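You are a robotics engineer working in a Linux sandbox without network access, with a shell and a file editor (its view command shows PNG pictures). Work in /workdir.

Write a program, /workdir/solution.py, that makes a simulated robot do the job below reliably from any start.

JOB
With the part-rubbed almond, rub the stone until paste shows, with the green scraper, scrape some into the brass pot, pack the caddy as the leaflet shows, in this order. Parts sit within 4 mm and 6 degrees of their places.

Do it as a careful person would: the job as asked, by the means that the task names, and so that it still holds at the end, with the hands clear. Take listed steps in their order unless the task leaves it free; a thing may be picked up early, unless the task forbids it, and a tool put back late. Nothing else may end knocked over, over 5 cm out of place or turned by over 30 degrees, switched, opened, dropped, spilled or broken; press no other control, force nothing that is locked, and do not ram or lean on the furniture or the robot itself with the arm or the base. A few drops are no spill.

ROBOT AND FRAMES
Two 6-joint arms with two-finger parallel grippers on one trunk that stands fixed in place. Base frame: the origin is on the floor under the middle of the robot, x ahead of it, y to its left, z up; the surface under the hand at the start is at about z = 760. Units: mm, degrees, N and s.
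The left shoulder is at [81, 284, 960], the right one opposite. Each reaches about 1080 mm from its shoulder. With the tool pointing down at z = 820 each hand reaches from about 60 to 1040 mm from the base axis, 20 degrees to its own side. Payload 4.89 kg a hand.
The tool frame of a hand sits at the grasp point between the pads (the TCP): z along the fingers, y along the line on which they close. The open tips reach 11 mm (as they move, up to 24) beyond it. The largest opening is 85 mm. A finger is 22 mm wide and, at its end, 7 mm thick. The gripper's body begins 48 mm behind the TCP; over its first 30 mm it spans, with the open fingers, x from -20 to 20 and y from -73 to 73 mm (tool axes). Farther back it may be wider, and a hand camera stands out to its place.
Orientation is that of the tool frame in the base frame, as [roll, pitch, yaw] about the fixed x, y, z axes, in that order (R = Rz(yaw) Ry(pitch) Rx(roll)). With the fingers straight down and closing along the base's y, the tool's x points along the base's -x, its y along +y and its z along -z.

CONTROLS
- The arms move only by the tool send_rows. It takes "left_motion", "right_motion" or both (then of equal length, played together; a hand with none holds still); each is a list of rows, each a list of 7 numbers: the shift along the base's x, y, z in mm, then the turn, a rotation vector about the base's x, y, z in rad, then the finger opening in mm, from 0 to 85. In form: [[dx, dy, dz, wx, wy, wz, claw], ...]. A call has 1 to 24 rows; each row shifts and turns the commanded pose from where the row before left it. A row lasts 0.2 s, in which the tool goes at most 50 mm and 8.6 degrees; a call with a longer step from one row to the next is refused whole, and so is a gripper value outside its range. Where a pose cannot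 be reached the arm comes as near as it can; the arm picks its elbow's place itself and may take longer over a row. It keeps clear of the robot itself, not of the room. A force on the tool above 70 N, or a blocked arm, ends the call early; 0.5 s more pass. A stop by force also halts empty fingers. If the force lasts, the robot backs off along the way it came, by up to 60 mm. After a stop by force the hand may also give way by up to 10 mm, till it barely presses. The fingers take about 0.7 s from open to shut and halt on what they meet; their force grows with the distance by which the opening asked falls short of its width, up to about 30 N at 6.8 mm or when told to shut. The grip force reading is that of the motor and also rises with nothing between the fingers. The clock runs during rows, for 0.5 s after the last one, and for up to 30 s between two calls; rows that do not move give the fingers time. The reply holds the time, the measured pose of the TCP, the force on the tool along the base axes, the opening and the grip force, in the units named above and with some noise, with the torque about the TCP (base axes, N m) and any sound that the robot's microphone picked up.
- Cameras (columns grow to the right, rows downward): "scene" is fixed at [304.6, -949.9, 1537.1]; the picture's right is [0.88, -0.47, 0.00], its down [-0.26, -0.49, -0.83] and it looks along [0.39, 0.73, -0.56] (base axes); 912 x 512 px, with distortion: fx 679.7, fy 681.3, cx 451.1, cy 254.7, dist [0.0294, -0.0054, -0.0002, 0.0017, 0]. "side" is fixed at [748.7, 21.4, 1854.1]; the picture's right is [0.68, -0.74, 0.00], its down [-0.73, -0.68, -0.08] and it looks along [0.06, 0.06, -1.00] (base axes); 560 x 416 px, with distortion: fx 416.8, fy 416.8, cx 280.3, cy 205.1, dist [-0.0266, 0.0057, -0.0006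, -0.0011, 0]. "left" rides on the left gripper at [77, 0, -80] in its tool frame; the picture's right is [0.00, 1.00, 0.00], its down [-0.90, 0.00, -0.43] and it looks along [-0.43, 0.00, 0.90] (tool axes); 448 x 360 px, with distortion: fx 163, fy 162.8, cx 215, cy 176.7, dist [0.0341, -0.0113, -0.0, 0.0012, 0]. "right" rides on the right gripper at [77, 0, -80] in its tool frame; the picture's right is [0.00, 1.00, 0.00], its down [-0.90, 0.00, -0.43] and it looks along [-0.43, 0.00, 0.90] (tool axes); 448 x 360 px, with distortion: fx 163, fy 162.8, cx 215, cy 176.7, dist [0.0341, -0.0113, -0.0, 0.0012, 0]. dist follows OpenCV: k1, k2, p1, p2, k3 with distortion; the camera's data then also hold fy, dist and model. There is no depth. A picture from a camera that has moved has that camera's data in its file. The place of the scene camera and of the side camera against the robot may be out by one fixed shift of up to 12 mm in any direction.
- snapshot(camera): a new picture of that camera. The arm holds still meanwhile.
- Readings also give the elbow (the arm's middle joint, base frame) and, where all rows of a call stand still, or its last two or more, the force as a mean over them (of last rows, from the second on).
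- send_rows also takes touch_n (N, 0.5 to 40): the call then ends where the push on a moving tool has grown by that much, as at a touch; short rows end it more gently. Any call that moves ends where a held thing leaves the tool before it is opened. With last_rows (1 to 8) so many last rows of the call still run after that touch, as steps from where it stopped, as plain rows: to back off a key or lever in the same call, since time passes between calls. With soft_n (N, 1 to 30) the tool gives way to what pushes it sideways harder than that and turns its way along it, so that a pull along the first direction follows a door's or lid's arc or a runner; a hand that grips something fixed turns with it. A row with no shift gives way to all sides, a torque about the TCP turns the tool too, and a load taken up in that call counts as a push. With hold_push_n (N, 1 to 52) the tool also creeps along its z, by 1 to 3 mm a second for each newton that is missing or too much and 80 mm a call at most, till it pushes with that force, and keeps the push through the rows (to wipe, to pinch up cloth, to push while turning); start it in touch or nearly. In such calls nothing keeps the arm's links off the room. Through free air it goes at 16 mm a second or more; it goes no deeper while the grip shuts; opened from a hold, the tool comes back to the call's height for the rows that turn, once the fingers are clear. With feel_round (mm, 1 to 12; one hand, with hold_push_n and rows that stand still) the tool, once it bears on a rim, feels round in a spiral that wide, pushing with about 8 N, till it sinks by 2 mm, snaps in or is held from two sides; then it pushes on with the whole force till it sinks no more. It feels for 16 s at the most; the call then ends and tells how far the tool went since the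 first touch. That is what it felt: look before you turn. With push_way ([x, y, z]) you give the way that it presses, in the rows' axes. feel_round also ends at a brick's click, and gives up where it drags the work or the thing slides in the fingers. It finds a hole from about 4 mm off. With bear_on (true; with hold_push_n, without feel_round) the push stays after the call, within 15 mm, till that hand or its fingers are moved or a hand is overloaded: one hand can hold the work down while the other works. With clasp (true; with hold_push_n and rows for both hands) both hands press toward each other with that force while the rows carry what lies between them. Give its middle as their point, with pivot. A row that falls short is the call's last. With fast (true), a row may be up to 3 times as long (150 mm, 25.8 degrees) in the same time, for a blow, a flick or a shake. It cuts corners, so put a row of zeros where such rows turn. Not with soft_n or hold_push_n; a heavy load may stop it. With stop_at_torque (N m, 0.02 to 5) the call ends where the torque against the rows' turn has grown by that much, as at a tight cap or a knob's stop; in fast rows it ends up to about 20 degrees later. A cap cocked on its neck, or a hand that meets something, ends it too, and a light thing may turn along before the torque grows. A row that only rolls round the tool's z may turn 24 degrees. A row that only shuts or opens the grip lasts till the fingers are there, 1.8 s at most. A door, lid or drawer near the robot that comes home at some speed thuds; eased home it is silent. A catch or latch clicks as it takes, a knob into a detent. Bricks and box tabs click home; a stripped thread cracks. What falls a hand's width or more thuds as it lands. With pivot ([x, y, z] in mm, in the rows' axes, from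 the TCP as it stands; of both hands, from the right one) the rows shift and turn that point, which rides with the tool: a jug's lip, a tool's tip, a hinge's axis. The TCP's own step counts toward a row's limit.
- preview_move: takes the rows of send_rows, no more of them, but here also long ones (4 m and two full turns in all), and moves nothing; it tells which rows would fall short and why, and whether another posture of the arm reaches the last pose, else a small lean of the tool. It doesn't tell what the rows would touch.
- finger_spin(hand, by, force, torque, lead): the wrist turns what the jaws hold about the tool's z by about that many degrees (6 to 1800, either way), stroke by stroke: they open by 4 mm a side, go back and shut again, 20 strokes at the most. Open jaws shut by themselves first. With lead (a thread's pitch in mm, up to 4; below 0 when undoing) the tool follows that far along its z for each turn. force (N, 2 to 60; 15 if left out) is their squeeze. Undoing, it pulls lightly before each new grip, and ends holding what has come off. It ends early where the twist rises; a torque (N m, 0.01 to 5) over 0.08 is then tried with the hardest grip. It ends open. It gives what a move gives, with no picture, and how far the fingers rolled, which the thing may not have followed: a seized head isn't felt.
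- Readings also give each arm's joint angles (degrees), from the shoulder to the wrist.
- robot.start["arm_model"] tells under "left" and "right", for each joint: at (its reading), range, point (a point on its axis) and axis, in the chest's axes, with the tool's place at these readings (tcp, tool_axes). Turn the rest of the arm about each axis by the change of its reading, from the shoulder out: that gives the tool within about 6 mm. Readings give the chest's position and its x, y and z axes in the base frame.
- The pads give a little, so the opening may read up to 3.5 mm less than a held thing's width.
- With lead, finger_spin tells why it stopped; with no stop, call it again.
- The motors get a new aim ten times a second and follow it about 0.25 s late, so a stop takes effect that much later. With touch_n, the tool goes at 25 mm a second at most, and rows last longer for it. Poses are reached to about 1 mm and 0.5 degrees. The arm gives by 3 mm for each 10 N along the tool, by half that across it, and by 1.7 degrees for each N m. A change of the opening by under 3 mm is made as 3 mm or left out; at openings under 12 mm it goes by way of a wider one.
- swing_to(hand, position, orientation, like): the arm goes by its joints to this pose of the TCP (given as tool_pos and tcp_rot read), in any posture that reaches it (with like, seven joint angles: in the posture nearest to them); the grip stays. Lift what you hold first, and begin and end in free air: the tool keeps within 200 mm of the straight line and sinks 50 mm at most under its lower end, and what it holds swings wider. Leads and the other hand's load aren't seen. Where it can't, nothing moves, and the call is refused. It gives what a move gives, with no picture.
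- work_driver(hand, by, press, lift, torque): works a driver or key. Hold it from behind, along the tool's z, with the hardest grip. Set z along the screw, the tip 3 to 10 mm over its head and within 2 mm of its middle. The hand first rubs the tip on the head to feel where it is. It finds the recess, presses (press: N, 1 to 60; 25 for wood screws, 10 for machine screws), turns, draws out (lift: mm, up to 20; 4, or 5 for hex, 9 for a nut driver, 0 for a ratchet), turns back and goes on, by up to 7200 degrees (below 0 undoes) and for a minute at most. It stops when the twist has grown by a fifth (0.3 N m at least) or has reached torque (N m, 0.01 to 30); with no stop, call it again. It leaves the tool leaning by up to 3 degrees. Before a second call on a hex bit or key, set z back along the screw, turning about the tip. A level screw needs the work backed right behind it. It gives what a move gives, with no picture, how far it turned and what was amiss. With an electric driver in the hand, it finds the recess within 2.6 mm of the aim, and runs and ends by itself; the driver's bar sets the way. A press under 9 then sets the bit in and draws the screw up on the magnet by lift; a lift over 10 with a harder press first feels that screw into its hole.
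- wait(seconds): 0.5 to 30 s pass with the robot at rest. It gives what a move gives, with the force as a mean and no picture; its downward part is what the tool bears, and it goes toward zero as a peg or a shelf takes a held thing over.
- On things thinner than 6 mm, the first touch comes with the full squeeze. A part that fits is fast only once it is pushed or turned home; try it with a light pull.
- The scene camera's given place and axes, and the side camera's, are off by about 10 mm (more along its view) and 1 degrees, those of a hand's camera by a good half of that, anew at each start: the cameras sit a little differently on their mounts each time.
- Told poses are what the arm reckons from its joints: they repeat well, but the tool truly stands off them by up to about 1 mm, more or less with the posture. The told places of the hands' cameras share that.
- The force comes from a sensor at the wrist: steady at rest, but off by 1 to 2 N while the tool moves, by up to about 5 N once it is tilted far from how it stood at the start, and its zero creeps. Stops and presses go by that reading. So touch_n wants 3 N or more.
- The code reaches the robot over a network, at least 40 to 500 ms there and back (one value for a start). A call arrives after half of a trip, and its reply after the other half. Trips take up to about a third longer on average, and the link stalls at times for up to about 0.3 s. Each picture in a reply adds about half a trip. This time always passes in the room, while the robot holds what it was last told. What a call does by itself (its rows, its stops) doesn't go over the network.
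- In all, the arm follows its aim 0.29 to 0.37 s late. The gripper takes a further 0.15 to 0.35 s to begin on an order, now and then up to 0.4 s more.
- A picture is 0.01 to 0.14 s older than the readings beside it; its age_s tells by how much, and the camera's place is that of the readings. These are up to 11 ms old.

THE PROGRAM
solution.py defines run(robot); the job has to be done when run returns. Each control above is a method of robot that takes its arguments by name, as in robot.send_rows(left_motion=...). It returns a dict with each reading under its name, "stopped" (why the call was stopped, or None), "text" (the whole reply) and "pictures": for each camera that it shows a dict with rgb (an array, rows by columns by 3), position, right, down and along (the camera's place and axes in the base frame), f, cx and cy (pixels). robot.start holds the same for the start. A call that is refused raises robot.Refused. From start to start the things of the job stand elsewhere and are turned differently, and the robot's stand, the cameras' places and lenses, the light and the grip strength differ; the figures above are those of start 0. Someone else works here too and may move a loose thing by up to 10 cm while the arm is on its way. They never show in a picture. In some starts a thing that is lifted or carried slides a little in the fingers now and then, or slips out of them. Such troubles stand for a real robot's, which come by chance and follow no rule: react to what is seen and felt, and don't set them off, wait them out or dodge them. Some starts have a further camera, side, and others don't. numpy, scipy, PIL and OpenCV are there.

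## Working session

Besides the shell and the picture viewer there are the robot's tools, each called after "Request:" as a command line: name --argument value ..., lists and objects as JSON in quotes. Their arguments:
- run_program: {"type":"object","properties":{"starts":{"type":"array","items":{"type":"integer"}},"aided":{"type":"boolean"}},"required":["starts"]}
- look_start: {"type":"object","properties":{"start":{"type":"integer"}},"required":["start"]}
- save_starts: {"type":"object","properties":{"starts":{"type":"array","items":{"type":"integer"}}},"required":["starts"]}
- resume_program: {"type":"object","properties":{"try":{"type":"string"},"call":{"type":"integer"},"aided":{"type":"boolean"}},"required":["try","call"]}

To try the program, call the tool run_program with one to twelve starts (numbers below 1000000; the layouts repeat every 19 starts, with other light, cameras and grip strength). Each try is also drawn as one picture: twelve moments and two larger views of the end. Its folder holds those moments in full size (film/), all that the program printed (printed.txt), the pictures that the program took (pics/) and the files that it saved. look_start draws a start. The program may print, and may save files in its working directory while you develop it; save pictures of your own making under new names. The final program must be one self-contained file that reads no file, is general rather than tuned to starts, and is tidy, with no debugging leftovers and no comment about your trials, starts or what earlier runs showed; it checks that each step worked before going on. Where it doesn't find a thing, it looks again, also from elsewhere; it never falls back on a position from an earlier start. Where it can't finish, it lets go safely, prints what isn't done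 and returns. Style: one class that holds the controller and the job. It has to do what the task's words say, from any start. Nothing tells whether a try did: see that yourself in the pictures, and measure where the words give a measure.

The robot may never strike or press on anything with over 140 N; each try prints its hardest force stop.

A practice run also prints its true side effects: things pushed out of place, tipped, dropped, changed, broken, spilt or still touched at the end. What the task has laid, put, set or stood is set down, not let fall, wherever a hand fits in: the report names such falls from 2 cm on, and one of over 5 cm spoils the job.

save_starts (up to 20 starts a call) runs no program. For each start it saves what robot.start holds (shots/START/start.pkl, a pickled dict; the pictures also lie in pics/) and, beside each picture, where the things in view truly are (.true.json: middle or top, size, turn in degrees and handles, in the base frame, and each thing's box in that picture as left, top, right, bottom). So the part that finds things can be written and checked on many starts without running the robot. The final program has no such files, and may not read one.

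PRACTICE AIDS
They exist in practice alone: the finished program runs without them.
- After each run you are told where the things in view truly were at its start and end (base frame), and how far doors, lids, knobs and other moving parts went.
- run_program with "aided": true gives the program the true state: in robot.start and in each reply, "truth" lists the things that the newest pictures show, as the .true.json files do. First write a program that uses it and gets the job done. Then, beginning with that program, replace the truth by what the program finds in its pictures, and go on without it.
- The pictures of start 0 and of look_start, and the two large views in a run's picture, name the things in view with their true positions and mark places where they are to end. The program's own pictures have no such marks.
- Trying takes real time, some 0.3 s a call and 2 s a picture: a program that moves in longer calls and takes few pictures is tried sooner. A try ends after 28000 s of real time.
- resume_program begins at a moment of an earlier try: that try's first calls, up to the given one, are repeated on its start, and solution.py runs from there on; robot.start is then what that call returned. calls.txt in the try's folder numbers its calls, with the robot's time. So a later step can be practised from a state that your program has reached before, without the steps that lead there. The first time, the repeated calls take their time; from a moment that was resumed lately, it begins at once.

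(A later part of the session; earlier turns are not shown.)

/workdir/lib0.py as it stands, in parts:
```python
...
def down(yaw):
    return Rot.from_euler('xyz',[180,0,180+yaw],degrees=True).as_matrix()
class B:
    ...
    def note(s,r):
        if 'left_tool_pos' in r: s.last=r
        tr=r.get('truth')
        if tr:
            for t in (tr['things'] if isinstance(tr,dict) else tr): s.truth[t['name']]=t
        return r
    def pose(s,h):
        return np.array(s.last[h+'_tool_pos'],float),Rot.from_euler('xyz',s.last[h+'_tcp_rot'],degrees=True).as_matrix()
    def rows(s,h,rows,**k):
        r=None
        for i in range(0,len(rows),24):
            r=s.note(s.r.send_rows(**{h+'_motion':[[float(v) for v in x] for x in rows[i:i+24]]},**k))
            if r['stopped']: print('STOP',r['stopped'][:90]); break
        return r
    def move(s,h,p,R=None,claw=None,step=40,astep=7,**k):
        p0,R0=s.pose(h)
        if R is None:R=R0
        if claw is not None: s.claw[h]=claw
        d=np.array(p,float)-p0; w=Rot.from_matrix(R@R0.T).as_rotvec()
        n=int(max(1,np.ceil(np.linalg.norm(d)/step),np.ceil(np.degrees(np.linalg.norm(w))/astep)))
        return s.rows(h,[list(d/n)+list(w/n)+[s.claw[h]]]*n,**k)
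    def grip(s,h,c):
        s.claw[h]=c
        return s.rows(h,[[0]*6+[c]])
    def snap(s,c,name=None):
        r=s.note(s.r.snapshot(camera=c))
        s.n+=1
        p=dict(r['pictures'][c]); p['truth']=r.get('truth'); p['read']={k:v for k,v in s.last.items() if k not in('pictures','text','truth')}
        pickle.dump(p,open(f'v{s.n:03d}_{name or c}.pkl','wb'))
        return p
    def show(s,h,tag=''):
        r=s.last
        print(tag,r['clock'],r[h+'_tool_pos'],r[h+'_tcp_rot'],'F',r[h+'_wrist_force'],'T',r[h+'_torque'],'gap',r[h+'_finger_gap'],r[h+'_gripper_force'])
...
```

View /workdir/tmp/a.png

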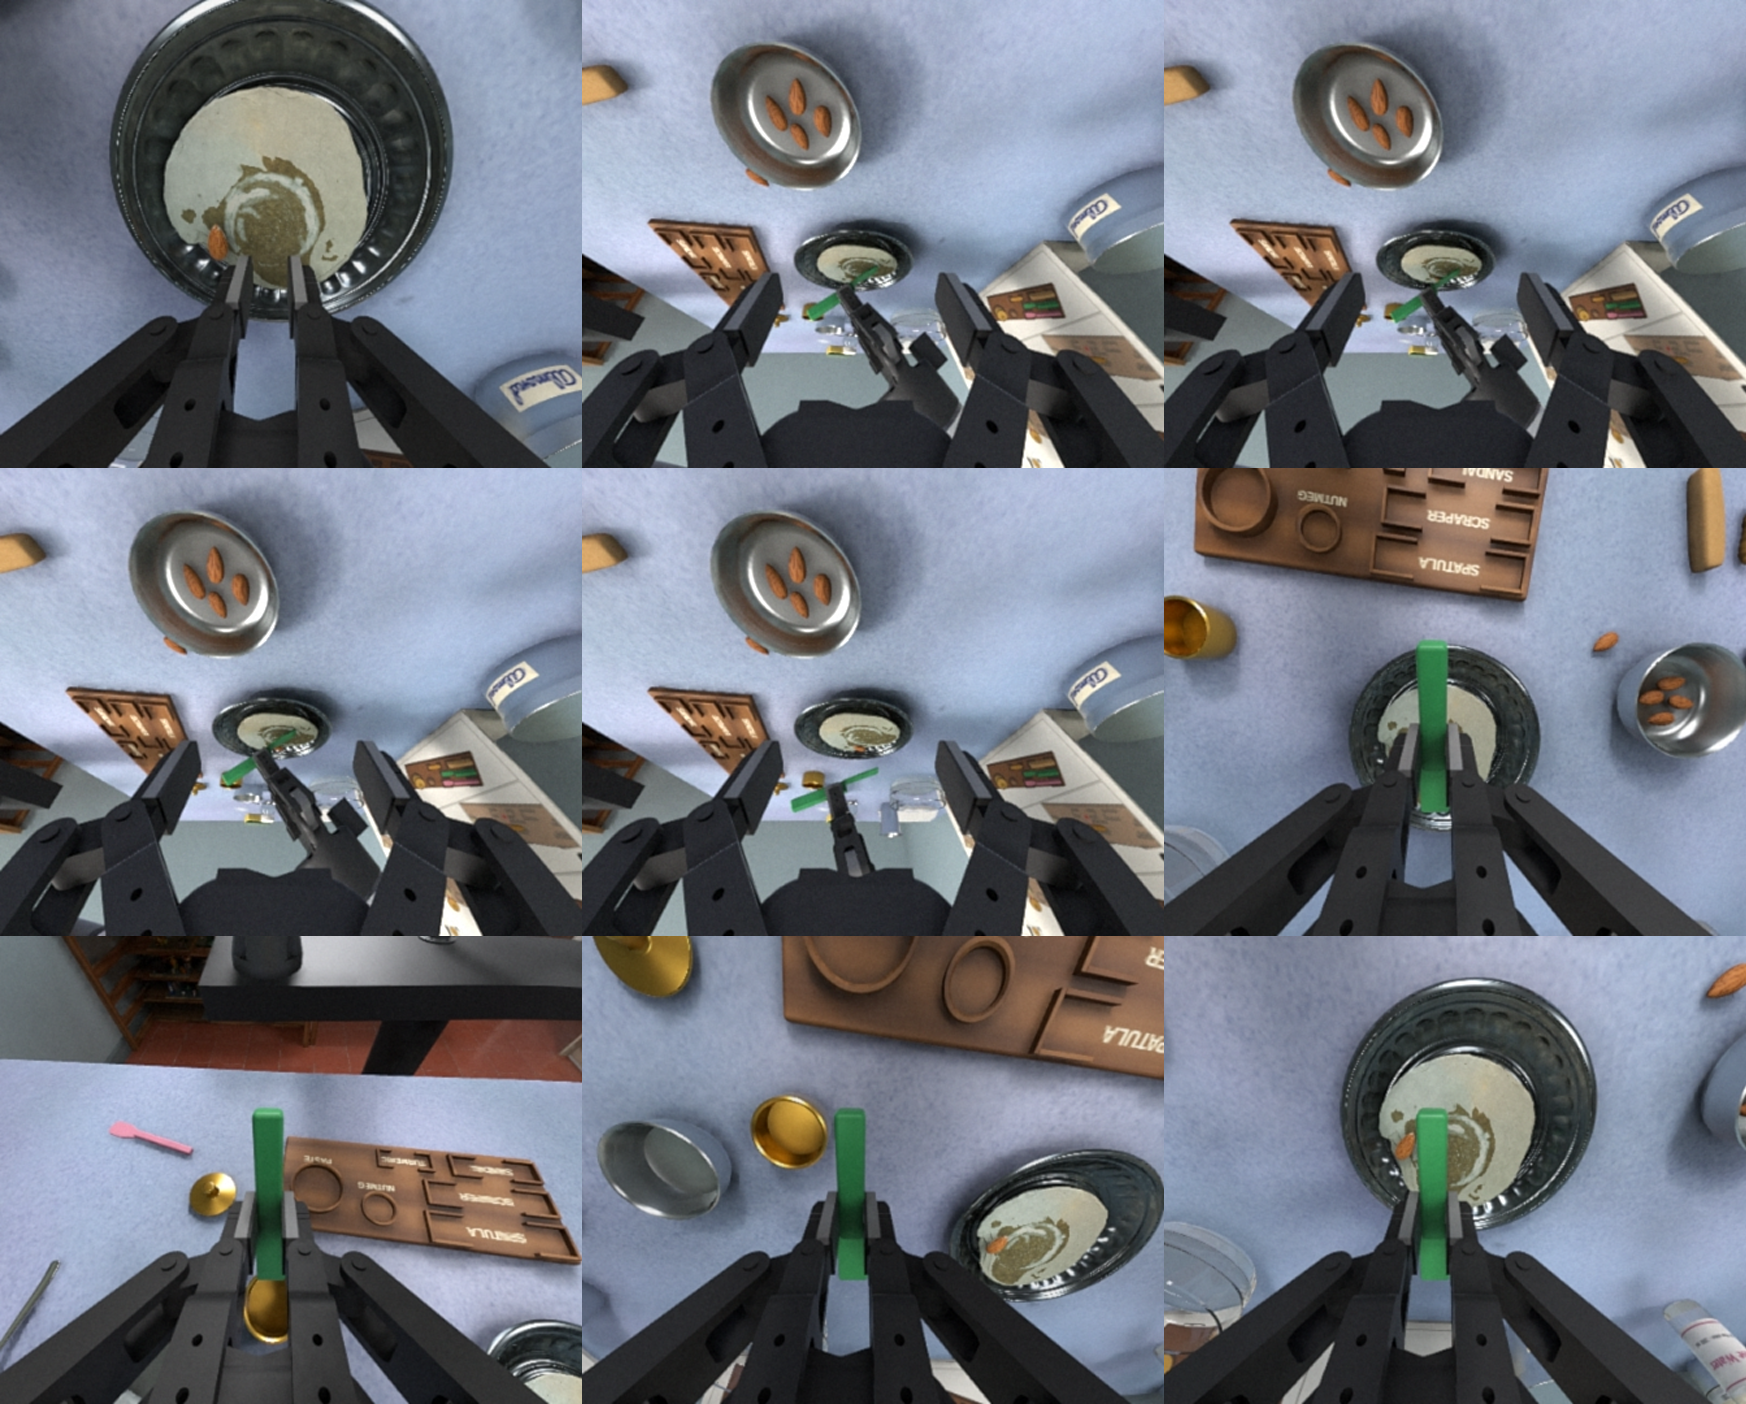

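```bash
cd /workdir; cut -c1-150 runs/016*/calls.txt | head -20
cat > exp6.py <<'E'
A='part-rubbed almond'; S='rubbing stone'; G='green scraper'; PO='brass pot'
def zf(b,h,n=A):
    r=b.last; f=r[h+'_wrist_force']
    t=b.truth[n]
    return f"{r[h+'_tool_pos']} F{f} g{r[h+'_finger_gap']} {r[h+'_gripper_force']} rel{np.round(np.array(t['centre'])-r[h+'_tool_pos'])} y{t['yaw']} t{t['tilt']}"
def run(robot):
    b=B(robot); h='right'; T=b.truth; b.claw[h]=9
    print(zf(b,h)); p=b.pose(h)[0]
    b.move(h,p+[0,0,3.3],step=1); print(zf(b,h))
    b.grip(h,0); print(zf(b,h))
    b.move(h,p+[0,0,10]); print(zf(b,h)); b.snap(h,'held')
    st=np.array(T[S]['centre'])
    b.move(h,[st[0]+16,st[1]-5,808]); 
    b.move(h,[st[0]+16,st[1]-5,795],touch_n=3,step=1); print('touch',zf(b,h))
    for F in [3,3,5,5,5,8,8,8,11,11]:
        ang=np.arange(25)*2*np.pi/6
        P=np.c_[np.cos(ang),np.sin(ang)]*16
        b.rows(h,[list(d)+[0,0,0,0,0] for d in np.diff(P,axis=0)],hold_push_n=F); print('rub',F,zf(b,h))
    b.move(h,[st[0]+16,st[1]-5,815]); b.move(h,[st[0]+35,st[1]-25,815]); b.snap(h,'after'); print(list(T))
E
cat lib0.py exp6.py > solution.py
```

```text
1 4.1 s send_rows
2 6.2 s send_rows
3 7.9 s send_rows
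4 9.9 s send_rows
5 16.4 s send_rows
6 18.4 s send_rows
7 19.6 s send_rows
8 20.1 s snapshot
9 21.8 s send_rows
10 23.1 s send_rows
11 24.8 s send_rows
12 26.9 s send_rows
13 32.7 s send_rows
14 34.8 s send_rows
15 36.0 s send_rows
16 36.5 s snapshot
17 38.7 s send_rows
18 40.1 s send_rows
19 41.7 s send_rows
20 43.9 s send_rows
```

Request:
resume_program --try "016_start17" --call 13 --aided true

```text
start 17: the program ran to its end; ended at 109 s after 19 calls; force stops 0; side effects: none; picture: runs/019_start17/film.png
truly, at the start (base frame, mm): part-rubbed almond middle [789.0, -202.0, 779.0], turned 149.0 degrees; rubbing stone middle [791.0, -188.0, 769.0], turned -89.0 degrees; green scraper middle [529.0, -42.0, 767.0], turned 14.0 degrees; brass pot middle [690.0, -403.0, 773.0], turned -92.0 degrees; teak caddy middle [582.0, -246.0, 769.0], turned -97.0 degrees; face-pack spatula middle [504.0, -569.0, 764.0], turned -110.0 degrees; sandalwood stick middle [592.0, 52.0, 768.0], turned 8.0 degrees; turmeric root middle [601.0, 101.0, 767.0], turned -5.0 degrees; nutmeg middle [579.0, 169.0, 769.0], turned -4.0 degrees; pot lid middle [584.0, -474.0, 773.0], turned -89.0 degrees; almond middle [713.0, 121.0, 764.0], turned 26.0 degrees; small steel bowl middle [720.0, -497.0, 775.0], turned -94.0 degrees; almond middle [737.0, 36.0, 768.0], turned 101.0 degrees; almond middle [699.0, -26.0, 764.0], turned -54.0 degrees; wide steel bowl middle [753.0, 32.0, 776.0], turned -94.0 degrees; almond middle [757.0, 47.0, 768.0], turned 76.0 degrees
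truly, at the end (base frame, mm): part-rubbed almond middle [830.0, -198.0, 797.0], turned 136.0 degrees; rubbing stone middle [824.0, -182.0, 769.0], turned -88.0 degrees; green scraper middle [529.0, -42.0, 767.0], turned 14.0 degrees; brass pot middle [690.0, -403.0, 773.0], turned -92.0 degrees; teak caddy middle [582.0, -246.0, 769.0], turned -97.0 degrees; face-pack spatula middle [504.0, -569.0, 764.0], turned -110.0 degrees; sandalwood stick middle [592.0, 52.0, 768.0], turned 8.0 degrees; turmeric root middle [601.0, 101.0, 767.0], turned -5.0 degrees; nutmeg middle [579.0, 169.0, 769.0], turned -4.0 degrees; pot lid middle [584.0, -474.0, 773.0], turned -89.0 degrees; fluted steel plate middle [812.0, -195.0, 771.0], turned -88.0 degrees; almond middle [699.0, -26.0, 764.0], turned -54.0 degrees; almond middle [752.0, 18.0, 768.0], turned -74.0 degrees; almond middle [773.0, 30.0, 768.0], turned -89.0 degrees; wide steel bowl middle [753.0, 32.0, 776.0], turned -94.0 degrees; almond middle [737.0, 36.0, 768.0], turned 101.0 degrees
[785.7, -201.8, 799.3] F[-3.5, -2.4, 9.4] g8.2 5.3 rel[ -1.  -0. -18.] y137.0 t78
[785.6, -200.9, 799.4] F[0.1, 0.1, 1.0] g8.2 5.3 rel[ -1.  -0. -18.] y137.0 t79
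[785.6, -200.9, 799.4] F[-0.3, -0.3, -0.2] g8.2 6.3 rel[ -1.  -0. -18.] y137.0 t79
[786.0, -202.0, 808.8] F[0.2, -0.2, -0.3] g8.2 5.4 rel[ -1.   0. -19.] y137.0 t79
STOP stopped in row 12 (right hand): the force on the tool changed by as much as was asked; the
touch [812.0, -179.3, 799.3] F[-0.4, 0.2, 0.8] g8.2 5.4 rel[ -1.   0. -18.] y137.0 t79
rub 3 [812.2, -179.6, 799.3] F[-0.6, -1.5, 2.6] g8.2 5.2 rel[ -1.  -0. -18.] y136.0 t79
rub 3 [812.1, -179.6, 799.3] F[-1.3, -0.8, 3.3] g8.2 5.4 rel[ -1.  -0. -18.] y136.0 t79
rub 5 [812.3, -179.6, 799.2] F[-0.6, -1.4, 3.3] g7.4 5.3 rel[ -1.  -0. -18.] y136.0 t79
rub 5 [812.1, -179.8, 799.3] F[-2.1, -1.7, 6.4] g7.4 5.0 rel[ -1.  -0. -18.] y136.0 t80
rub 5 [811.8, -179.6, 799.4] F[-0.6, -1.6, 3.6] g7.4 5.1 rel[ -1.  -0. -18.] y136.0 t80
rub 8 [811.6, -180.4, 799.0] F[-3.3, -4.2, 7.9] g7.4 4.6 rel[ -1.  -1. -18.] y136.0 t80
rub 8 [812.0, -180.4, 799.0] F[-2.9, -4.5, 7.7] g7.4 4.5 rel[ -1.  -1. -18.] y136.0 t80
rub 8 [811.4, -180.7, 799.0] F[-3.4, -3.6, 7.9] g7.4 4.1 rel[ -0.  -0. -18.] y136.0 t80
rub 11 [811.9, -180.5, 799.0] F[-4.2, -5.4, 11.7] g7.4 4.5 rel[ -1.  -0. -18.] y136.0 t80
rub 11 [811.7, -180.8, 799.0] F[-4.0, -6.0, 11.3] g7.4 4.7 rel[ -1.  -0. -18.] y136.0 t80
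['part-rubbed almond', 'rubbing stone', 'green scraper', 'brass pot', 'teak caddy', 'face-pack spatula', 'sandalwood stick', 'turmeric root', 'nutmeg', 'pot lid', 'fluted steel plate', 'almond', 'wide steel bowl']
```

```bash
cd /workdir; sed -n '/^def run/,$p' runs/012*/solution.py; cut -c1-170 runs/012*/printed.txt | head -20; cat runs/004*/calls.txt | head -24 | tr '\n' ';'
```

```text
def run(robot):
    b=B(robot); h='right'; T=b.truth; b.claw[h]=0
    p=b.pose(h)[0]
    b.move(h,p+[0,0,20]); b.snap(h); b.t(A,S)
    a=np.array(T[A]['centre']); st=np.array(T[S]['centre'])
    yaw=(T[A]['yaw']+0)%180-180
    R=down(yaw); g=a
    b.move(h,[g[0],g[1],815],R,22)
    b.move(h,[g[0],g[1],802.3],R); b.show(h,'at')
    r=b.grip(h,0); b.show(h,'grip'); b.t(A)
    b.move(h,[g[0],g[1],810]); b.t(A)
    b.move(h,[st[0]+15,st[1]-5,806])
    b.move(h,[st[0]+15,st[1]-5,790],touch_n=3,step=1); b.show(h,'touch'); b.t(A)
    for j in range(3):
        for i in range(2):
            circ(b,h,15,3+j,n=12,turns=2); b.show(h,f'rub {j}'); b.t(A)
        b.snap(h,'rub')
    p=b.pose(h)[0]
    b.move(h,p+[0,0,15]);b.move(h,p+[10,-40,15]); b.snap(h,'after'); print(list(b.truth))
    part-rubbed  [769.0, -215.0, 779.0] y109.0 t163 [773.0, 784.0] | rubbing ston [805.0, -185.0, 769.0] y-84.0 t0 [763.0, 775.0]
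at 38.3 [768.9, -214.6, 802.3] [180.0, 0.1, 109.1] F [0.1, 0.2, 0.1] T [-0.01, 0.02, 0.0] gap 21.8 0.0
grip 40.1 [768.9, -214.9, 806.0] [-179.6, 0.0, 109.1] F [-2.7, -1.1, 7.8] T [-0.04, 0.1, -0.01] gap 0.0 24.0
    part-rubbed  [769.0, -214.0, 779.0] y138.0 t177 [775.0, 783.0]
    part-rubbed  [770.0, -214.0, 779.0] y138.0 t179 [775.0, 783.0]
STOP stopped in row 1 (right hand): the held thing left the tool; the commanded pose is now the
STOP stopped in row 22 (right hand): the force on the tool changed by as much as was asked; the
touch 48.0 [805.1, -197.3, 799.0] [-179.7, -0.1, 109.1] F [-0.2, -0.3, 0.4] T [0.06, -0.03, 0.01] gap 0.0 27.2
    part-rubbed  [770.0, -213.0, 778.0] y138.0 t163 [773.0, 784.0]
rub 0 53.8 [804.3, -198.6, 798.9] [-179.6, 0.0, 109.0] F [-1.0, -2.9, 4.2] T [0.0, -0.02, 0.01] gap 0.0 26.8
    part-rubbed  [771.0, -214.0, 778.0] y147.0 t163 [773.0, 784.0]
rub 0 59.7 [804.6, -197.9, 799.1] [-179.6, 0.0, 109.0] F [-1.3, -3.0, 4.6] T [0.06, -0.01, 0.0] gap 0.0 27.0
    part-rubbed  [775.0, -210.0, 778.0] y121.0 t163 [773.0, 784.0]
rub 1 66.1 [804.3, -198.1, 799.1] [-179.6, 0.0, 109.0] F [0.0, -2.3, 3.3] T [0.01, 0.02, 0.0] gap 0.0 27.6
    part-rubbed  [780.0, -224.0, 778.0] y132.0 t163 [773.0, 784.0]
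rub 1 71.9 [804.5, -198.0, 799.1] [-179.6, 0.0, 109.0] F [-1.5, -2.3, 3.2] T [0.03, -0.08, 0.0] gap 0.0 27.2
    part-rubbed  [813.0, -239.0, 778.0] y144.0 t163 [773.0, 784.0]
rub 2 78.4 [804.0, -198.0, 799.0] [-179.6, 0.0, 109.0] F [-1.1, -2.6, 4.4] T [-0.02, -0.05, 0.01] gap 0.0 27.4
    part-rubbed  [815.0, -247.0, 778.0] y145.0 t163 [773.0, 784.0]
rub 2 84.3 [804.5, -198.4, 799.0] [-179.7, 0.0, 109.0] F [-0.3, -4.2, 5.9] T [0.0, -0.04, 0.01] gap 0.0 27.4
1 3.4 s send_rows;2 3.9 s snapshot;3 6.1 s send_rows;4 7.4 s send_rows;5 10.4 s send_rows;6 11.8 s wait;7 13.7 s send_rows;8 14.9 s send_rows;9 16.2 s send_rows;10 16.6 s snapshot;11 18.6 s send_rows;12 19.0 s snapshot;13 20.5 s send_rows;14 20.9 s snapshot;15 22.4 s send_rows;16 25.5 s send_rows;17 27.0 s send_rows;18 32.9 s send_rows;19 33.3 s snapshot;20 39.4 s send_rows;21 39.9 s snapshot;22 45.9 s send_rows;23 46.3 s snapshot;24 52.4 s send_rows;
```

```bash
cd /workdir; sed -n '/^def run/,$p' runs/010*/solution.py; cut -c1-150 runs/010*/printed.txt | head -16; sed -n '/^def run/,$p' runs/013*/solution.py; cut -c1-150 runs/013*/printed.txt | head -30
```

```text
def run(robot):
    b=B(robot); h='right'; T=b.truth; keys=set(robot.start)
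    a=np.array(T[A]['centre']); st=np.array(T[S]['centre'])
    yaw=(T[A]['yaw']+90)%180-90; u=np.array([np.cos(np.radians(yaw)),np.sin(np.radians(yaw)),0])
    R=down(yaw); g=a+u*2
    b.move(h,[g[0],g[1],815],R,20)
    b.move(h,[g[0],g[1],802],R)
    r=b.move(h,[g[0],g[1],790],R,touch_n=3,step=1); b.show(h,'touch')
    z=b.pose(h)[0][2]
    for i in range(6):
        b.move(h,[g[0],g[1],z+0.9],R); b.show(h,'at')
        if abs(b.pose(h)[0][2]-z-0.9)<0.16: break
    r=b.grip(h,0); b.show(h,'grip'); b.t(A)
    b.move(h,[g[0],g[1],805]); b.t(A)
    b.move(h,[st[0]-25,st[1],803])
    b.move(h,[st[0]-25,st[1],790],touch_n=3,step=1); b.show(h,'touch')
    for F,step in [(2,12.5),(5,12.5),(5,25),(12,12.5),(20,12.5)]:
        n=int(50/step)
        rows=([[step,0,0,0,0,0,0]]*n+[[-step,0,0,0,0,0,0]]*n)*(12//n)
        for k in range(2):
            r=b.rows(h,rows,hold_push_n=F); b.show(h,f'rub {F}')
            if set(r)-keys: print(set(r)-keys); keys|=set(r)
        b.snap(h,'rub'); b.t(A,S)
    p=b.pose(h)[0]
    b.move(h,p+[0,0,15]);b.move(h,p+[70,-25,25],R); b.snap(h,'after'); print(list(b.truth))
STOP stopped in row 5 (right hand): the force on the tool changed by as much as was asked; the 
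touch 8.2 [791.3, -202.1, 799.2] [-179.9, 0.3, 149.0] F [-0.7, 0.1, 0.7] T [-0.03, -0.11, 0.01] gap 19.5 0.0
at 9.4 [790.2, -203.1, 800.3] [179.9, -0.2, 149.0] F [0.1, -0.4, 0.1] T [0.05, 0.03, 0.01] gap 19.9 0.1
at 10.7 [790.3, -203.2, 800.2] [179.9, -0.2, 149.0] F [0.1, -0.3, 0.2] T [0.03, 0.03, 0.01] gap 19.9 0.0
grip 12.4 [791.2, -202.3, 801.2] [179.9, -0.2, 149.0] F [-1.0, 0.2, 3.6] T [-0.04, -0.02, 0.01] gap 10.5 33.8
    part-rubbed  [789.0, -202.0, 781.0] y148.0 t25 [774.0, 788.0]
    part-rubbed  [789.0, -203.0, 783.0] y148.0 t25 [776.0, 790.0]
STOP stopped in row 6 (right hand): the force on the tool changed by as much as was asked; the 
touch 17.0 [766.0, -187.8, 801.2] [-179.7, -0.2, 149.1] F [-0.1, -0.2, 0.6] T [0.05, -0.02, 0.01] gap 10.5 33.7
rub 2 22.8 [765.9, -187.4, 799.2] [-179.7, -0.2, 149.1] F [0.7, -0.2, -0.3] T [0.05, 0.1, 0.02] gap 10.1 33.9
{"right joints allow a turn about the tool's z of"}
rub 2 28.8 [766.0, -187.7, 799.1] [-179.8, -0.1, 149.1] F [0.6, -0.2, 1.4] T [0.04, -0.01, 0.01] gap 10.1 34.3
    part-rubbed  [764.0, -188.0, 780.0] y149.0 t33 [774.0, 787.0] | rubbing ston [808.0, -187.0, 769.0] y-87.0 t0 [762.0, 775.0]
rub 5 35.2 [766.3, -187.6, 799.2] [-179.9, 0.0, 149.0] F [1.2, -0.3, 4.7] T [0.01, -0.05, -0.02] gap 10.1 34.0
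rub 5 41.0 [765.9, -187.8, 799.2] [-179.8, -0.1, 149.1] F [1.5, 0.0, 2.3] T [0.03, 0.05, -0.01] gap 10.1 33.9
    part-rubbed  [764.0, -188.0, 780.0] y149.0 t33 [774.0, 787.0] | rubbing ston [808.0, -187.0, 769.0] y-87.0 t0 [762.0, 775.0]
def run(robot):
    b=B(robot); h='right'; T=b.truth
    a=np.array(T[A]['centre']); st=np.array(T[S]['centre'])
    yaw=(T[A]['yaw']+90)%180-90; u=np.array([np.cos(np.radians(yaw)),np.sin(np.radians(yaw)),0])
    R=down(yaw); g=a-u*5
    b.move(h,[g[0],g[1],815],R,20)
    b.move(h,[g[0],g[1],802],R)
    r=b.move(h,[g[0],g[1],790],R,touch_n=3,step=1); b.show(h,'touch')
    r=b.grip(h,0); b.show(h,'grip')
    b.move(h,[g[0],g[1],815]); b.snap(h,'lift'); b.t(A)
    if b.last[h+'_finger_gap']<5: return
    pl=np.array(T['fluted steel plate']['centre'])
    q=pl-u*(90.5+1.2+11)
    b.move(h,[q[0],q[1],812],R); b.move(h,[q[0],q[1],809],R); b.show(h,'rim')
    for z in (805,802,799,796):
        b.move(h,[q[0],q[1],z],R,step=1); b.show(h,'piv'); b.t(A)
    b.snap(h,'piv')
    b.move(h,[q[0]-u[0]*8,q[1]-u[1]*8,797]); b.move(h,[q[0],q[1],835]); b.t(A); b.snap(h,'up')
    t=T[A]['tilt']; R2=tilt(R,-min(35,max(0,90-t)))
    c=np.array([st[0]+5,st[1]-8,775.3])
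    low=R2@np.array([0,0,33])
    b.move(h,c-low+[0,0,8],R2); b.show(h,'tilted'); print('corner touches at',775.0-(R2@np.array([11,0,24.3]))[2]); b.t(A)
    b.move(h,c-low+[0,0,-12],R2,touch_n=3,step=1); b.show(h,'touch'); b.t(A)
    b.rows(h,[[5,0,0,0,0,0,0]]*3,hold_push_n=2.5,push_way=[0,0,-1])
    for F,n in [(2.5,12),(3.5,12),(5,12)]:
        ang=np.arange(25)*2*np.pi/n
        P=15*np.c_[np.cos(ang),np.sin(ang)]
        for k in range(2):
            b.rows(h,[list(d)+[0,0,0,0,0] for d in np.diff(P,axis=0)],hold_push_n=F,push_way=[0,0,-1]); b.show(h,f'rub {F}'); b.t(A)
        b.snap(h,'rub')
STOP stopped in row 6 (right hand): the force on the tool changed by as much as was asked; the 
touch 8.4 [785.2, -198.9, 799.2] [179.9, -0.1, 148.9] F [-0.5, 0.3, 0.8] T [-0.07, -0.08, 0.0] gap 19.9 0.2
grip 10.1 [785.1, -198.7, 799.4] [-179.9, 0.4, 148.9] F [-0.3, -0.1, 1.0] T [0.02, -0.03, 0.01] gap 11.7 33.9
    part-rubbed  [789.0, -202.0, 794.0] y149.0 t3 [790.0, 798.0]
rim 15.2 [702.2, -128.6, 809.0] [179.8, -0.1, 149.0] F [0.1, -0.3, 0.8] T [0.05, 0.01, 0.02] gap 11.7 33.5
piv 17.3 [703.0, -127.7, 805.2] [179.8, -0.1, 149.0] F [0.0, -0.1, 1.3] T [0.01, 0.0, 0.02] gap 11.7 34.3
    part-rubbed  [707.0, -130.0, 785.0] y149.0 t3 [781.0, 789.0]
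piv 19.2 [702.9, -127.9, 804.4] [179.9, 0.4, 149.0] F [-2.8, 1.7, 6.2] T [0.0, 0.03, 0.02] gap 11.7 34.6
    part-rubbed  [707.0, -131.0, 784.0] y149.0 t7 [779.0, 789.0]
piv 21.5 [703.5, -127.3, 800.1] [-179.8, 0.0, 149.0] F [-3.5, 2.3, 8.9] T [-0.07, -0.03, 0.01] gap 10.9 33.6
    part-rubbed  [707.0, -129.0, 780.0] y142.0 t26 [771.0, 789.0]
piv 23.5 [702.9, -127.5, 796.8] [-179.9, 0.1, 149.0] F [-2.5, 3.2, 9.8] T [-0.06, -0.08, 0.01] gap 10.9 33.6
    part-rubbed  [707.0, -130.0, 777.0] y140.0 t39 [766.0, 788.0]
    part-rubbed  [707.0, -130.0, 815.0] y140.0 t40 [804.0, 827.0]
tilted 29.8 [779.7, -186.3, 810.7] [180.0, 34.9, 149.2] F [0.3, 0.2, 0.3] T [0.0, 0.1, 0.0] gap 10.9 33.9
corner touches at 801.214735476084
    part-rubbed  [793.0, -194.0, 797.0] y126.0 t74 [783.0, 810.0]
STOP stopped in row 12 (right hand): the force on the tool changed by as much as was asked; the
touch 33.1 [779.7, -186.1, 801.2] [180.0, 35.0, 149.3] F [0.6, 0.7, 1.5] T [0.01, 0.2, -0.04] gap 10.9 33.5
    part-rubbed  [793.0, -194.0, 787.0] y126.0 t74 [774.0, 801.0]
rub 2.5 40.6 [795.0, -186.1, 801.3] [-180.0, 35.0, 149.3] F [0.0, -0.5, 0.8] T [0.06, 0.06, 0.04] gap 10.9 33.8
    part-rubbed  [808.0, -194.0, 787.0] y126.0 t74 [774.0, 801.0]
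rub 2.5 46.4 [794.5, -186.7, 801.3] [180.0, 35.0, 149.2] F [-0.1, -0.9, 3.4] T [0.03, 0.05, 0.01] gap 10.9 33.4
    part-rubbed  [808.0, -195.0, 787.0] y126.0 t75 [774.0, 801.0]
rub 3.5 53.0 [794.2, -186.6, 801.3] [180.0, 35.0, 149.2] F [-0.1, -1.1, 3.6] T [0.04, 0.06, 0.05] gap 10.9 33.6
    part-rubbed  [807.0, -194.0, 787.0] y126.0 t75 [774.0, 801.0]
rub 3.5 58.9 [794.6, -186.5, 801.3] [180.0, 35.0, 149.2] F [0.1, -0.6, 4.0] T [-0.01, 0.1, -0.02] gap 10.9 33.7
    part-rubbed  [808.0, -194.0, 787.0] y126.0 t75 [774.0, 801.0]
rub 5 65.3 [794.3, -186.7, 801.3] [180.0, 35.0, 149.2] F [0.3, -0.8, 4.1] T [0.0, 0.11, -0.02] gap 10.9 33.6
    part-rubbed  [807.0, -194.0, 787.0] y126.0 t75 [774.0, 801.0]
```

```bash
cd /workdir; cat runs/010*/calls.txt | head -12 | tr '\n' ';'
cat > exp6.py <<'E'
A='part-rubbed almond'; S='rubbing stone'; G='green scraper'; PO='brass pot'
def zf(b,h,n=A):
    r=b.last; f=r[h+'_wrist_force']
    t=b.truth[n]
    return f"{r[h+'_tool_pos']} F{f} g{r[h+'_finger_gap']} {r[h+'_gripper_force']} rel{np.round(np.array(t['centre'])-r[h+'_tool_pos'])} y{t['yaw']} t{t['tilt']}"
def run(robot):
    b=B(robot); h='right'; T=b.truth; b.claw[h]=0
    print(zf(b,h))
    b.rows(h,[[0,0,-0.3,0,0,0,0]]*3+[[0]*7]*3); print(zf(b,h))
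    for i in range(2):
        b.note(robot.wait(seconds=2)); print('wait',zf(b,h))
    for step in [1,1,2,2,4,4,8,8,8,16,16]:
        f=b.last[h+'_wrist_force'][2]
        dz=-np.clip(3.5-f,-2,3)*0.25
        n=min(12,int(48/step))
        rows=([[step,0,0,0,0,0,0]]*n+[[-step,0,0,0,0,0,0]]*n)*(12//n)
        rows[0]=[step,0,dz,0,0,0,0]
        b.rows(h,rows); print('rub',step,round(dz,2),zf(b,h))
E
cat lib0.py exp6.py > solution.py
```

```text
1 4.1 s send_rows;2 6.2 s send_rows;3 8.2 s send_rows;4 9.4 s send_rows;5 10.7 s send_rows;6 12.4 s send_rows;7 13.6 s send_rows;8 14.8 s send_rows;9 17.0 s send_rows;10 22.8 s send_rows;11 28.8 s send_rows;12 29.1 s snapshot;
```

Request:
resume_program --try "010_start17" --call 9 --aided true

```text
start 17: the program ran to its end; ended at 90 s after 14 calls; force stops 0; side effects: plate is still touched; picture: runs/020_start17/film.png
truly, at the start (base frame, mm): part-rubbed almond middle [789.0, -202.0, 779.0], turned 149.0 degrees; rubbing stone middle [791.0, -188.0, 769.0], turned -89.0 degrees; green scraper middle [529.0, -42.0, 767.0], turned 14.0 degrees; brass pot middle [690.0, -403.0, 773.0], turned -92.0 degrees; teak caddy middle [582.0, -246.0, 769.0], turned -97.0 degrees; face-pack spatula middle [504.0, -569.0, 764.0], turned -110.0 degrees; sandalwood stick middle [592.0, 52.0, 768.0], turned 8.0 degrees; turmeric root middle [601.0, 101.0, 767.0], turned -5.0 degrees; nutmeg middle [579.0, 169.0, 769.0], turned -4.0 degrees; pot lid middle [584.0, -474.0, 773.0], turned -89.0 degrees; almond middle [713.0, 121.0, 764.0], turned 26.0 degrees; small steel bowl middle [720.0, -497.0, 775.0], turned -94.0 degrees; almond middle [737.0, 36.0, 768.0], turned 101.0 degrees; almond middle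 [699.0, -26.0, 764.0], turned -54.0 degrees; wide steel bowl middle [753.0, 32.0, 776.0], turned -94.0 degrees; almond middle [757.0, 47.0, 768.0], turned 76.0 degrees
truly, at the end (base frame, mm): part-rubbed almond middle [764.0, -187.0, 781.0], turned 149.0 degrees; rubbing stone middle [845.0, -196.0, 769.0], turned -105.0 degrees; green scraper middle [529.0, -42.0, 767.0], turned 14.0 degrees; brass pot middle [690.0, -403.0, 773.0], turned -92.0 degrees; teak caddy middle [582.0, -246.0, 769.0], turned -97.0 degrees; face-pack spatula middle [504.0, -569.0, 764.0], turned -110.0 degrees; sandalwood stick middle [592.0, 52.0, 768.0], turned 8.0 degrees; turmeric root middle [601.0, 101.0, 767.0], turned -5.0 degrees; nutmeg middle [579.0, 169.0, 769.0], turned -4.0 degrees; pot lid middle [584.0, -474.0, 773.0], turned -89.0 degrees; fluted steel plate middle [831.0, -193.0, 771.0], turned -100.0 degrees; almond middle [699.0, -26.0, 764.0], turned -54.0 degrees; almond middle [752.0, 18.0, 768.0], turned -74.0 degrees; almond middle [773.0, 30.0, 768.0], turned -89.0 degrees; wide steel bowl middle [753.0, 32.0, 776.0], turned -94.0 degrees; almond middle [737.0, 36.0, 768.0], turned 101.0 degrees
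[765.9, -188.0, 801.3] F[-0.1, -0.2, 0.6] g10.5 33.7 rel[ -2.   1. -20.] y148.0 t25
[765.9, -188.0, 801.3] F[-0.1, -0.1, 2.9] g10.5 33.8 rel[ -2.   1. -20.] y148.0 t25
wait [766.0, -187.9, 801.3] F[-0.2, -0.3, 2.8] g10.5 33.6 rel[ -2.   1. -20.] y148.0 t26
wait [766.0, -187.9, 801.3] F[-0.1, -0.3, 3.1] g10.5 33.8 rel[ -2.   1. -20.] y148.0 t26
rub 1 -0.1 [766.5, -188.0, 801.1] F[1.9, -1.0, 2.6] g10.5 33.5 rel[ -2.   0. -20.] y148.0 t26
rub 1 -0.22 [766.4, -187.9, 801.1] F[2.0, -0.5, 2.2] g10.5 34.1 rel[ -2.  -0. -20.] y148.0 t27
rub 2 -0.32 [766.5, -187.6, 801.1] F[3.1, -0.1, 5.4] g10.5 34.4 rel[ -2.   1. -20.] y148.0 t27
rub 2 0.48 [766.2, -187.6, 801.1] F[2.0, -0.7, 2.7] g10.5 33.7 rel[ -2.   1. -20.] y148.0 t27
rub 4 -0.2 [766.4, -187.8, 801.1] F[1.2, -0.1, 2.8] g10.5 34.1 rel[ -1.   1. -20.] y148.0 t27
rub 4 -0.18 [766.3, -187.7, 801.1] F[1.7, 1.0, 2.8] g10.5 33.7 rel[ -2.   1. -20.] y148.0 t27
rub 8 -0.18 [766.5, -187.2, 801.0] F[2.9, 1.0, 3.4] g10.5 33.7 rel[ -2.   0. -20.] y148.0 t27
rub 8 -0.03 [766.4, -187.5, 801.0] F[2.3, 0.5, 4.2] g10.5 33.8 rel[ -1.   0. -20.] y148.0 t27
rub 8 0.18 [766.2, -187.5, 800.6] F[2.2, -0.3, 1.9] g10.1 33.7 rel[ -2.   0. -20.] y148.0 t30
rub 16 -0.4 [766.6, -187.3, 800.5] F[2.5, -0.3, 1.6] g10.1 34.1 rel[ -3.   0. -18.] y149.0 t33
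rub 16 -0.48 [766.1, -187.7, 799.6] F[2.5, 0.0, 1.8] g10.1 34.0 rel[ -2.   1. -19.] y149.0 t33
```

```bash
cd /workdir; ls runs/020*/film; python3 - <<'E'
import cv2
im=cv2.imread('runs/020_start17/film.png'); print(im.shape)
E
```

```text
00_0s.png
01_6s.png
02_19s.png
03_25s.png
04_37s.png
05_43s.png
06_54s.png
07_60s.png
08_72s.png
09_78s.png
10_89s.png
11_90s.png
(1000, 1280, 3)
```

View /workdir/runs/020_start17/film.png

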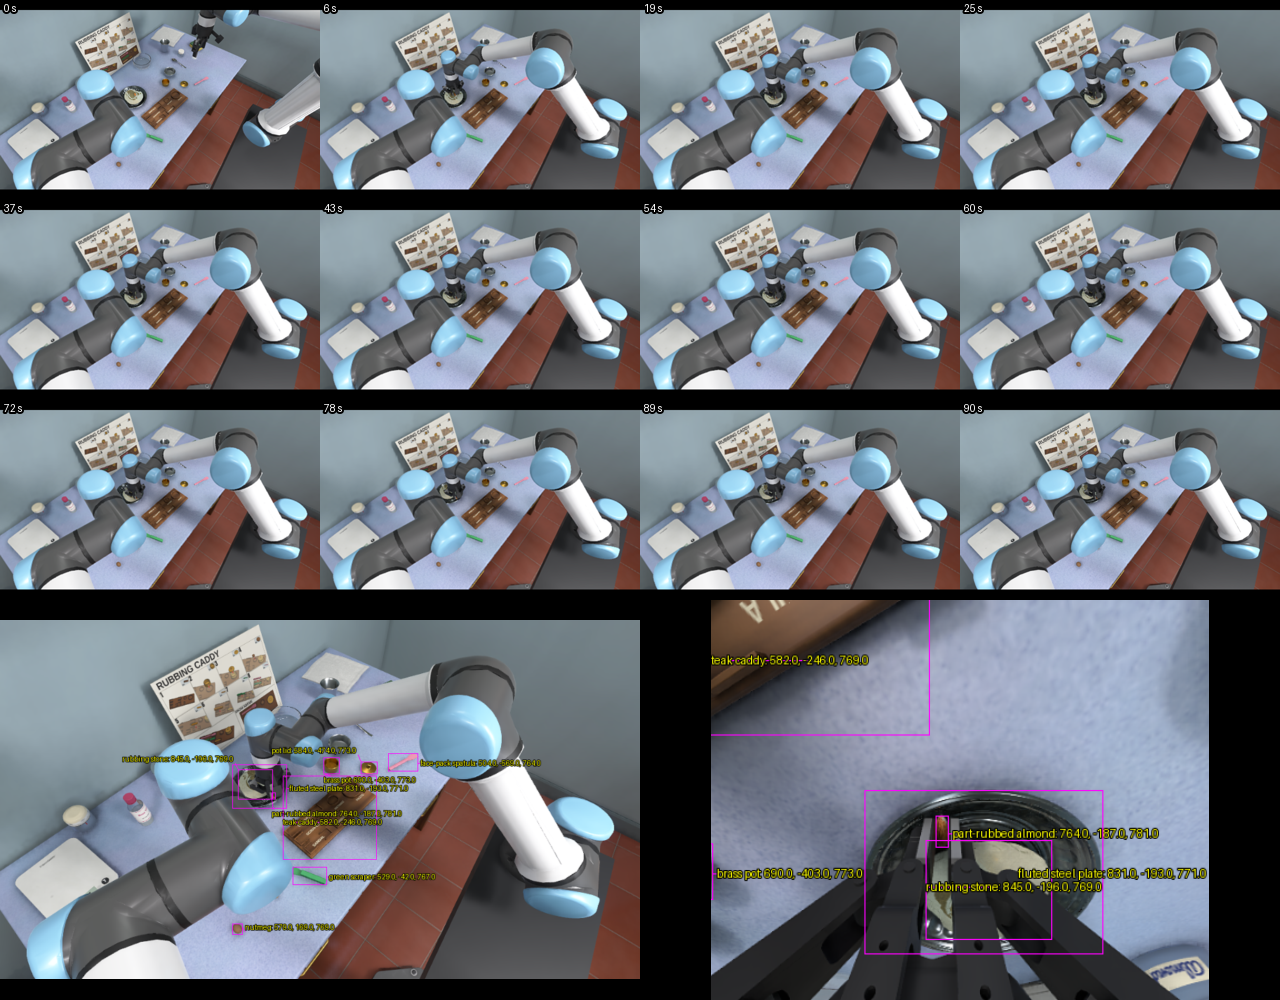

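```bash
cd /workdir; cat > exp7.py <<'E'
A='part-rubbed almond'; S='rubbing stone'; G='green scraper'; PO='brass pot'
def zf(b,h,n=A):
    r=b.last; f=r[h+'_wrist_force']
    t=b.truth[n]
    return f"{r[h+'_tool_pos']} F{f} g{r[h+'_finger_gap']} {r[h+'_gripper_force']} rel{np.round(np.array(t['centre'])-r[h+'_tool_pos'])} y{t['yaw']} t{t['tilt']} st{b.truth[S]['centre']}"
def pitch(R,a): return R@Rot.from_euler('y',a,degrees=True).as_matrix()
def setup(b):
    h='right'; T=b.truth
    a=np.array(T[A]['centre']); st=np.array(T[S]['centre'])
    yaw=(T[A]['yaw']+90)%180-90; u=np.array([np.cos(np.radians(yaw)),np.sin(np.radians(yaw)),0])
    R=down(yaw); g=a+u*1
    b.move(h,[g[0],g[1],815],R,20)
    b.move(h,[g[0],g[1],802],R)
    b.move(h,[g[0],g[1],790],R,touch_n=3,step=1)
    z=b.pose(h)[0][2]
    for i in range(6):
        b.move(h,[g[0],g[1],z+0.9],R); print('at',zf(b,h))
        if abs(b.pose(h)[0][2]-z-0.9)<0.2: break
    b.grip(h,0); print('grip',zf(b,h))
    b.move(h,[g[0],g[1],806]); print('lift',zf(b,h))
    c=st[:2]+[10,-12]
    b.move(h,[c[0]+14,c[1],805])
    RL=pitch(down(-100),-45)
    tip=np.array([st[0]-18,st[1]+42,775])
    off=RL@np.array([11,0,24.3])
    b.move('left',tip-off+[0,60,90],RL,0); b.show('left')
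    b.move('left',tip-off+[0,0,10],RL,0); b.show('left')
    b.move('left',tip-off+[0,0,-6],RL,0,touch_n=3,step=1); b.show('left')
    b.rows('left',[[0,0,-1,0,0,0,0]]*4+[[0]*7]*2); b.show('left')
    b.move(h,[c[0]+14,c[1],790],touch_n=3,step=1); print('touch',zf(b,h))
def run(robot):
    b=B(robot); h='right'; T=b.truth
    setup(b)
    for j,(n,F) in enumerate([(24,3),(24,3),(24,3),(12,3),(12,3),(12,3),(12,4),(12,4),(12,4),(12,5),(12,5),(12,5),(8,5),(8,5),(8,5)]):
        f=b.last[h+'_wrist_force'][2]
        dz=-np.clip(F-f,-2,3)*0.25
        ang=np.arange(25)*2*np.pi/n
        P=np.diff(14*np.c_[np.cos(ang),np.sin(ang)],axis=0)
        rows=[[d[0],d[1],dz if i==0 else 0,0,0,0,0] for i,d in enumerate(P)]
        b.rows(h,rows); print('rub',n,round(dz,2),zf(b,h),b.last['left_wrist_force'])
        if j%3==2: b.snap(h,'rub')
    p=b.pose(h)[0]
    b.move(h,p+[0,0,15]);b.move(h,p+[20,-30,15]); b.snap(h,'after'); print(list(b.truth))
E
cat lib0.py exp7.py > solution.py
```

```text
(no output)
```

Request:
run_program --starts '[17]' --aided true

```text
start 17: the program ran to its end; ended at 124 s after 36 calls; force stops 0; side effects: stone is still touched; picture: runs/021_start17/film.png
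truly, at the start (base frame, mm): part-rubbed almond middle [789.0, -202.0, 779.0], turned 149.0 degrees; rubbing stone middle [791.0, -188.0, 769.0], turned -89.0 degrees; green scraper middle [529.0, -42.0, 767.0], turned 14.0 degrees; brass pot middle [690.0, -403.0, 773.0], turned -92.0 degrees; teak caddy middle [582.0, -246.0, 769.0], turned -97.0 degrees; face-pack spatula middle [504.0, -569.0, 764.0], turned -110.0 degrees; sandalwood stick middle [592.0, 52.0, 768.0], turned 8.0 degrees; turmeric root middle [601.0, 101.0, 767.0], turned -5.0 degrees; nutmeg middle [579.0, 169.0, 769.0], turned -4.0 degrees; pot lid middle [584.0, -474.0, 773.0], turned -89.0 degrees; almond middle [713.0, 121.0, 764.0], turned 26.0 degrees; small steel bowl middle [720.0, -497.0, 775.0], turned -94.0 degrees; almond middle [737.0, 36.0, 768.0], turned 101.0 degrees; almond middle [699.0, -26.0, 764.0], turned -54.0 degrees; wide steel bowl middle [753.0, 32.0, 776.0], turned -94.0 degrees; almond middle [757.0, 47.0, 768.0], turned 76.0 degrees
truly, at the end (base frame, mm): part-rubbed almond middle [791.0, -152.0, 779.0], turned -125.0 degrees; rubbing stone middle [805.0, -131.0, 769.0], turned 4.0 degrees; green scraper middle [529.0, -42.0, 767.0], turned 14.0 degrees; brass pot middle [690.0, -403.0, 773.0], turned -92.0 degrees; teak caddy middle [582.0, -246.0, 769.0], turned -97.0 degrees; face-pack spatula middle [504.0, -569.0, 764.0], turned -110.0 degrees; sandalwood stick middle [592.0, 52.0, 768.0], turned 8.0 degrees; turmeric root middle [601.0, 101.0, 767.0], turned -5.0 degrees; nutmeg middle [579.0, 169.0, 769.0], turned -4.0 degrees; pot lid middle [584.0, -474.0, 773.0], turned -89.0 degrees; fluted steel plate middle [803.0, -146.0, 771.0], turned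 -49.0 degrees; almond middle [699.0, -26.0, 764.0], turned -54.0 degrees; almond middle [752.0, 18.0, 768.0], turned -74.0 degrees; almond middle [773.0, 30.0, 768.0], turned -89.0 degrees; wide steel bowl middle [753.0, 32.0, 776.0], turned -94.0 degrees; almond middle [737.0, 36.0, 768.0], turned 101.0 degrees
 23.9
STOP stopped in row 3 (right hand): the force on the tool changed by as much as was asked; the 
touch [812.0, -200.8, 805.9] F[-0.5, -0.5, 0.7] g0.0 24.0 rel[ -7.   4. -27.] y149.0 t0 st[793.0, -187.0, 769.0]
rub 24 -0.57 [812.5, -201.6, 804.9] F[-0.4, -0.6, 0.2] g0.0 27.5 rel[-14.  14. -26.] y150.0 t1 st[793.0, -187.0, 769.0] [-1.3, 0.5, 0.8]
rub 24 -0.7 [812.5, -201.1, 804.0] F[-0.7, -0.4, -0.6] g0.0 27.4 rel[-28.  29. -25.] y142.0 t0 st[793.0, -187.0, 769.0] [-1.5, 1.4, 1.0]
rub 24 -0.75 [812.6, -201.1, 803.5] F[-0.6, -0.6, 0.1] g0.0 27.8 rel[-35.  31. -24.] y139.0 t0 st[793.0, -187.0, 769.0] [-0.8, 0.8, 0.9]
rub 12 -0.72 [812.4, -201.4, 802.8] F[-0.8, -0.4, 0.0] g0.0 27.4 rel[-34.  31. -24.] y138.0 t0 st[793.0, -187.0, 769.0] [-1.3, 1.0, 0.9]
rub 12 -0.75 [812.5, -201.5, 801.6] F[-0.8, -0.1, 0.1] g0.0 27.7 rel[-34.  32. -23.] y138.0 t0 st[793.0, -187.0, 769.0] [-1.6, 0.9, 1.0]
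rub 12 -0.72 [812.1, -201.6, 800.8] F[-0.2, 0.3, 0.5] g0.0 27.6 rel[-35.  33. -22.] y137.0 t0 st[793.0, -187.0, 769.0] [-1.4, 1.1, 0.9]
rub 12 -0.75 [812.3, -201.5, 800.0] F[-0.3, 0.0, 0.3] g0.0 27.3 rel[-35.  32. -21.] y137.0 t0 st[793.0, -187.0, 769.0] [-1.6, 1.0, 1.1]
rub 12 -0.75 [812.5, -201.6, 799.3] F[0.0, -0.9, 0.6] g0.0 27.5 rel[-36.  33. -20.] y136.0 t0 st[793.0, -187.0, 769.0] [-1.4, 0.6, 0.8]
rub 12 -0.75 [812.3, -201.2, 799.0] F[-0.2, 0.1, -0.2] g0.0 27.3 rel[-35.  32. -20.] y136.0 t0 st[794.0, -187.0, 769.0] [-1.3, 0.9, 0.7]
rub 12 -0.75 [812.5, -202.3, 799.1] F[-1.7, -2.2, 3.7] g0.0 27.5 rel[-34.  31. -20.] y139.0 t0 st[795.0, -188.0, 769.0] [-1.2, 1.2, 0.7]
rub 12 -0.32 [812.5, -202.7, 799.1] F[-0.9, -2.2, 4.0] g0.0 27.9 rel[-40.  40. -20.] y160.0 t0 st[796.0, -172.0, 769.0] [-1.4, 1.3, 0.5]
rub 12 -0.25 [812.0, -202.5, 798.8] F[-1.3, -3.6, 6.3] g0.0 27.5 rel[-29.  36. -20.] y174.0 t0 st[806.0, -169.0, 769.0] [-1.6, 1.1, 0.3]
rub 8 0.32 [812.0, -202.4, 798.8] F[-0.7, -2.9, 3.7] g0.0 27.1 rel[-13.  48. -20.] y-156.0 t0 st[821.0, -145.0, 769.0] [-1.5, 0.6, 0.5]
rub 8 -0.32 [812.1, -202.5, 798.3] F[-1.3, -3.1, 2.5] g0.0 27.7 rel[-10.  54. -19.] y-148.0 t0 st[823.0, -135.0, 769.0] [-1.5, 1.7, 0.7]
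rub 8 -0.62 [812.3, -202.4, 797.3] F[-1.1, -2.7, 2.7] g0.0 27.0 rel[-21.  50. -18.] y-125.0 t0 st[805.0, -131.0, 769.0] [-1.4, 0.9, 0.3]
['part-rubbed almond', 'rubbing stone', 'green scraper', 'brass pot', 'teak caddy', 'face-pack spatula', 'sandalwood stick', 'turmeric root', 'nutmeg', 'pot lid', 'almond', 'small steel bowl', 'wide steel bowl', 'fluted steel plate']
```

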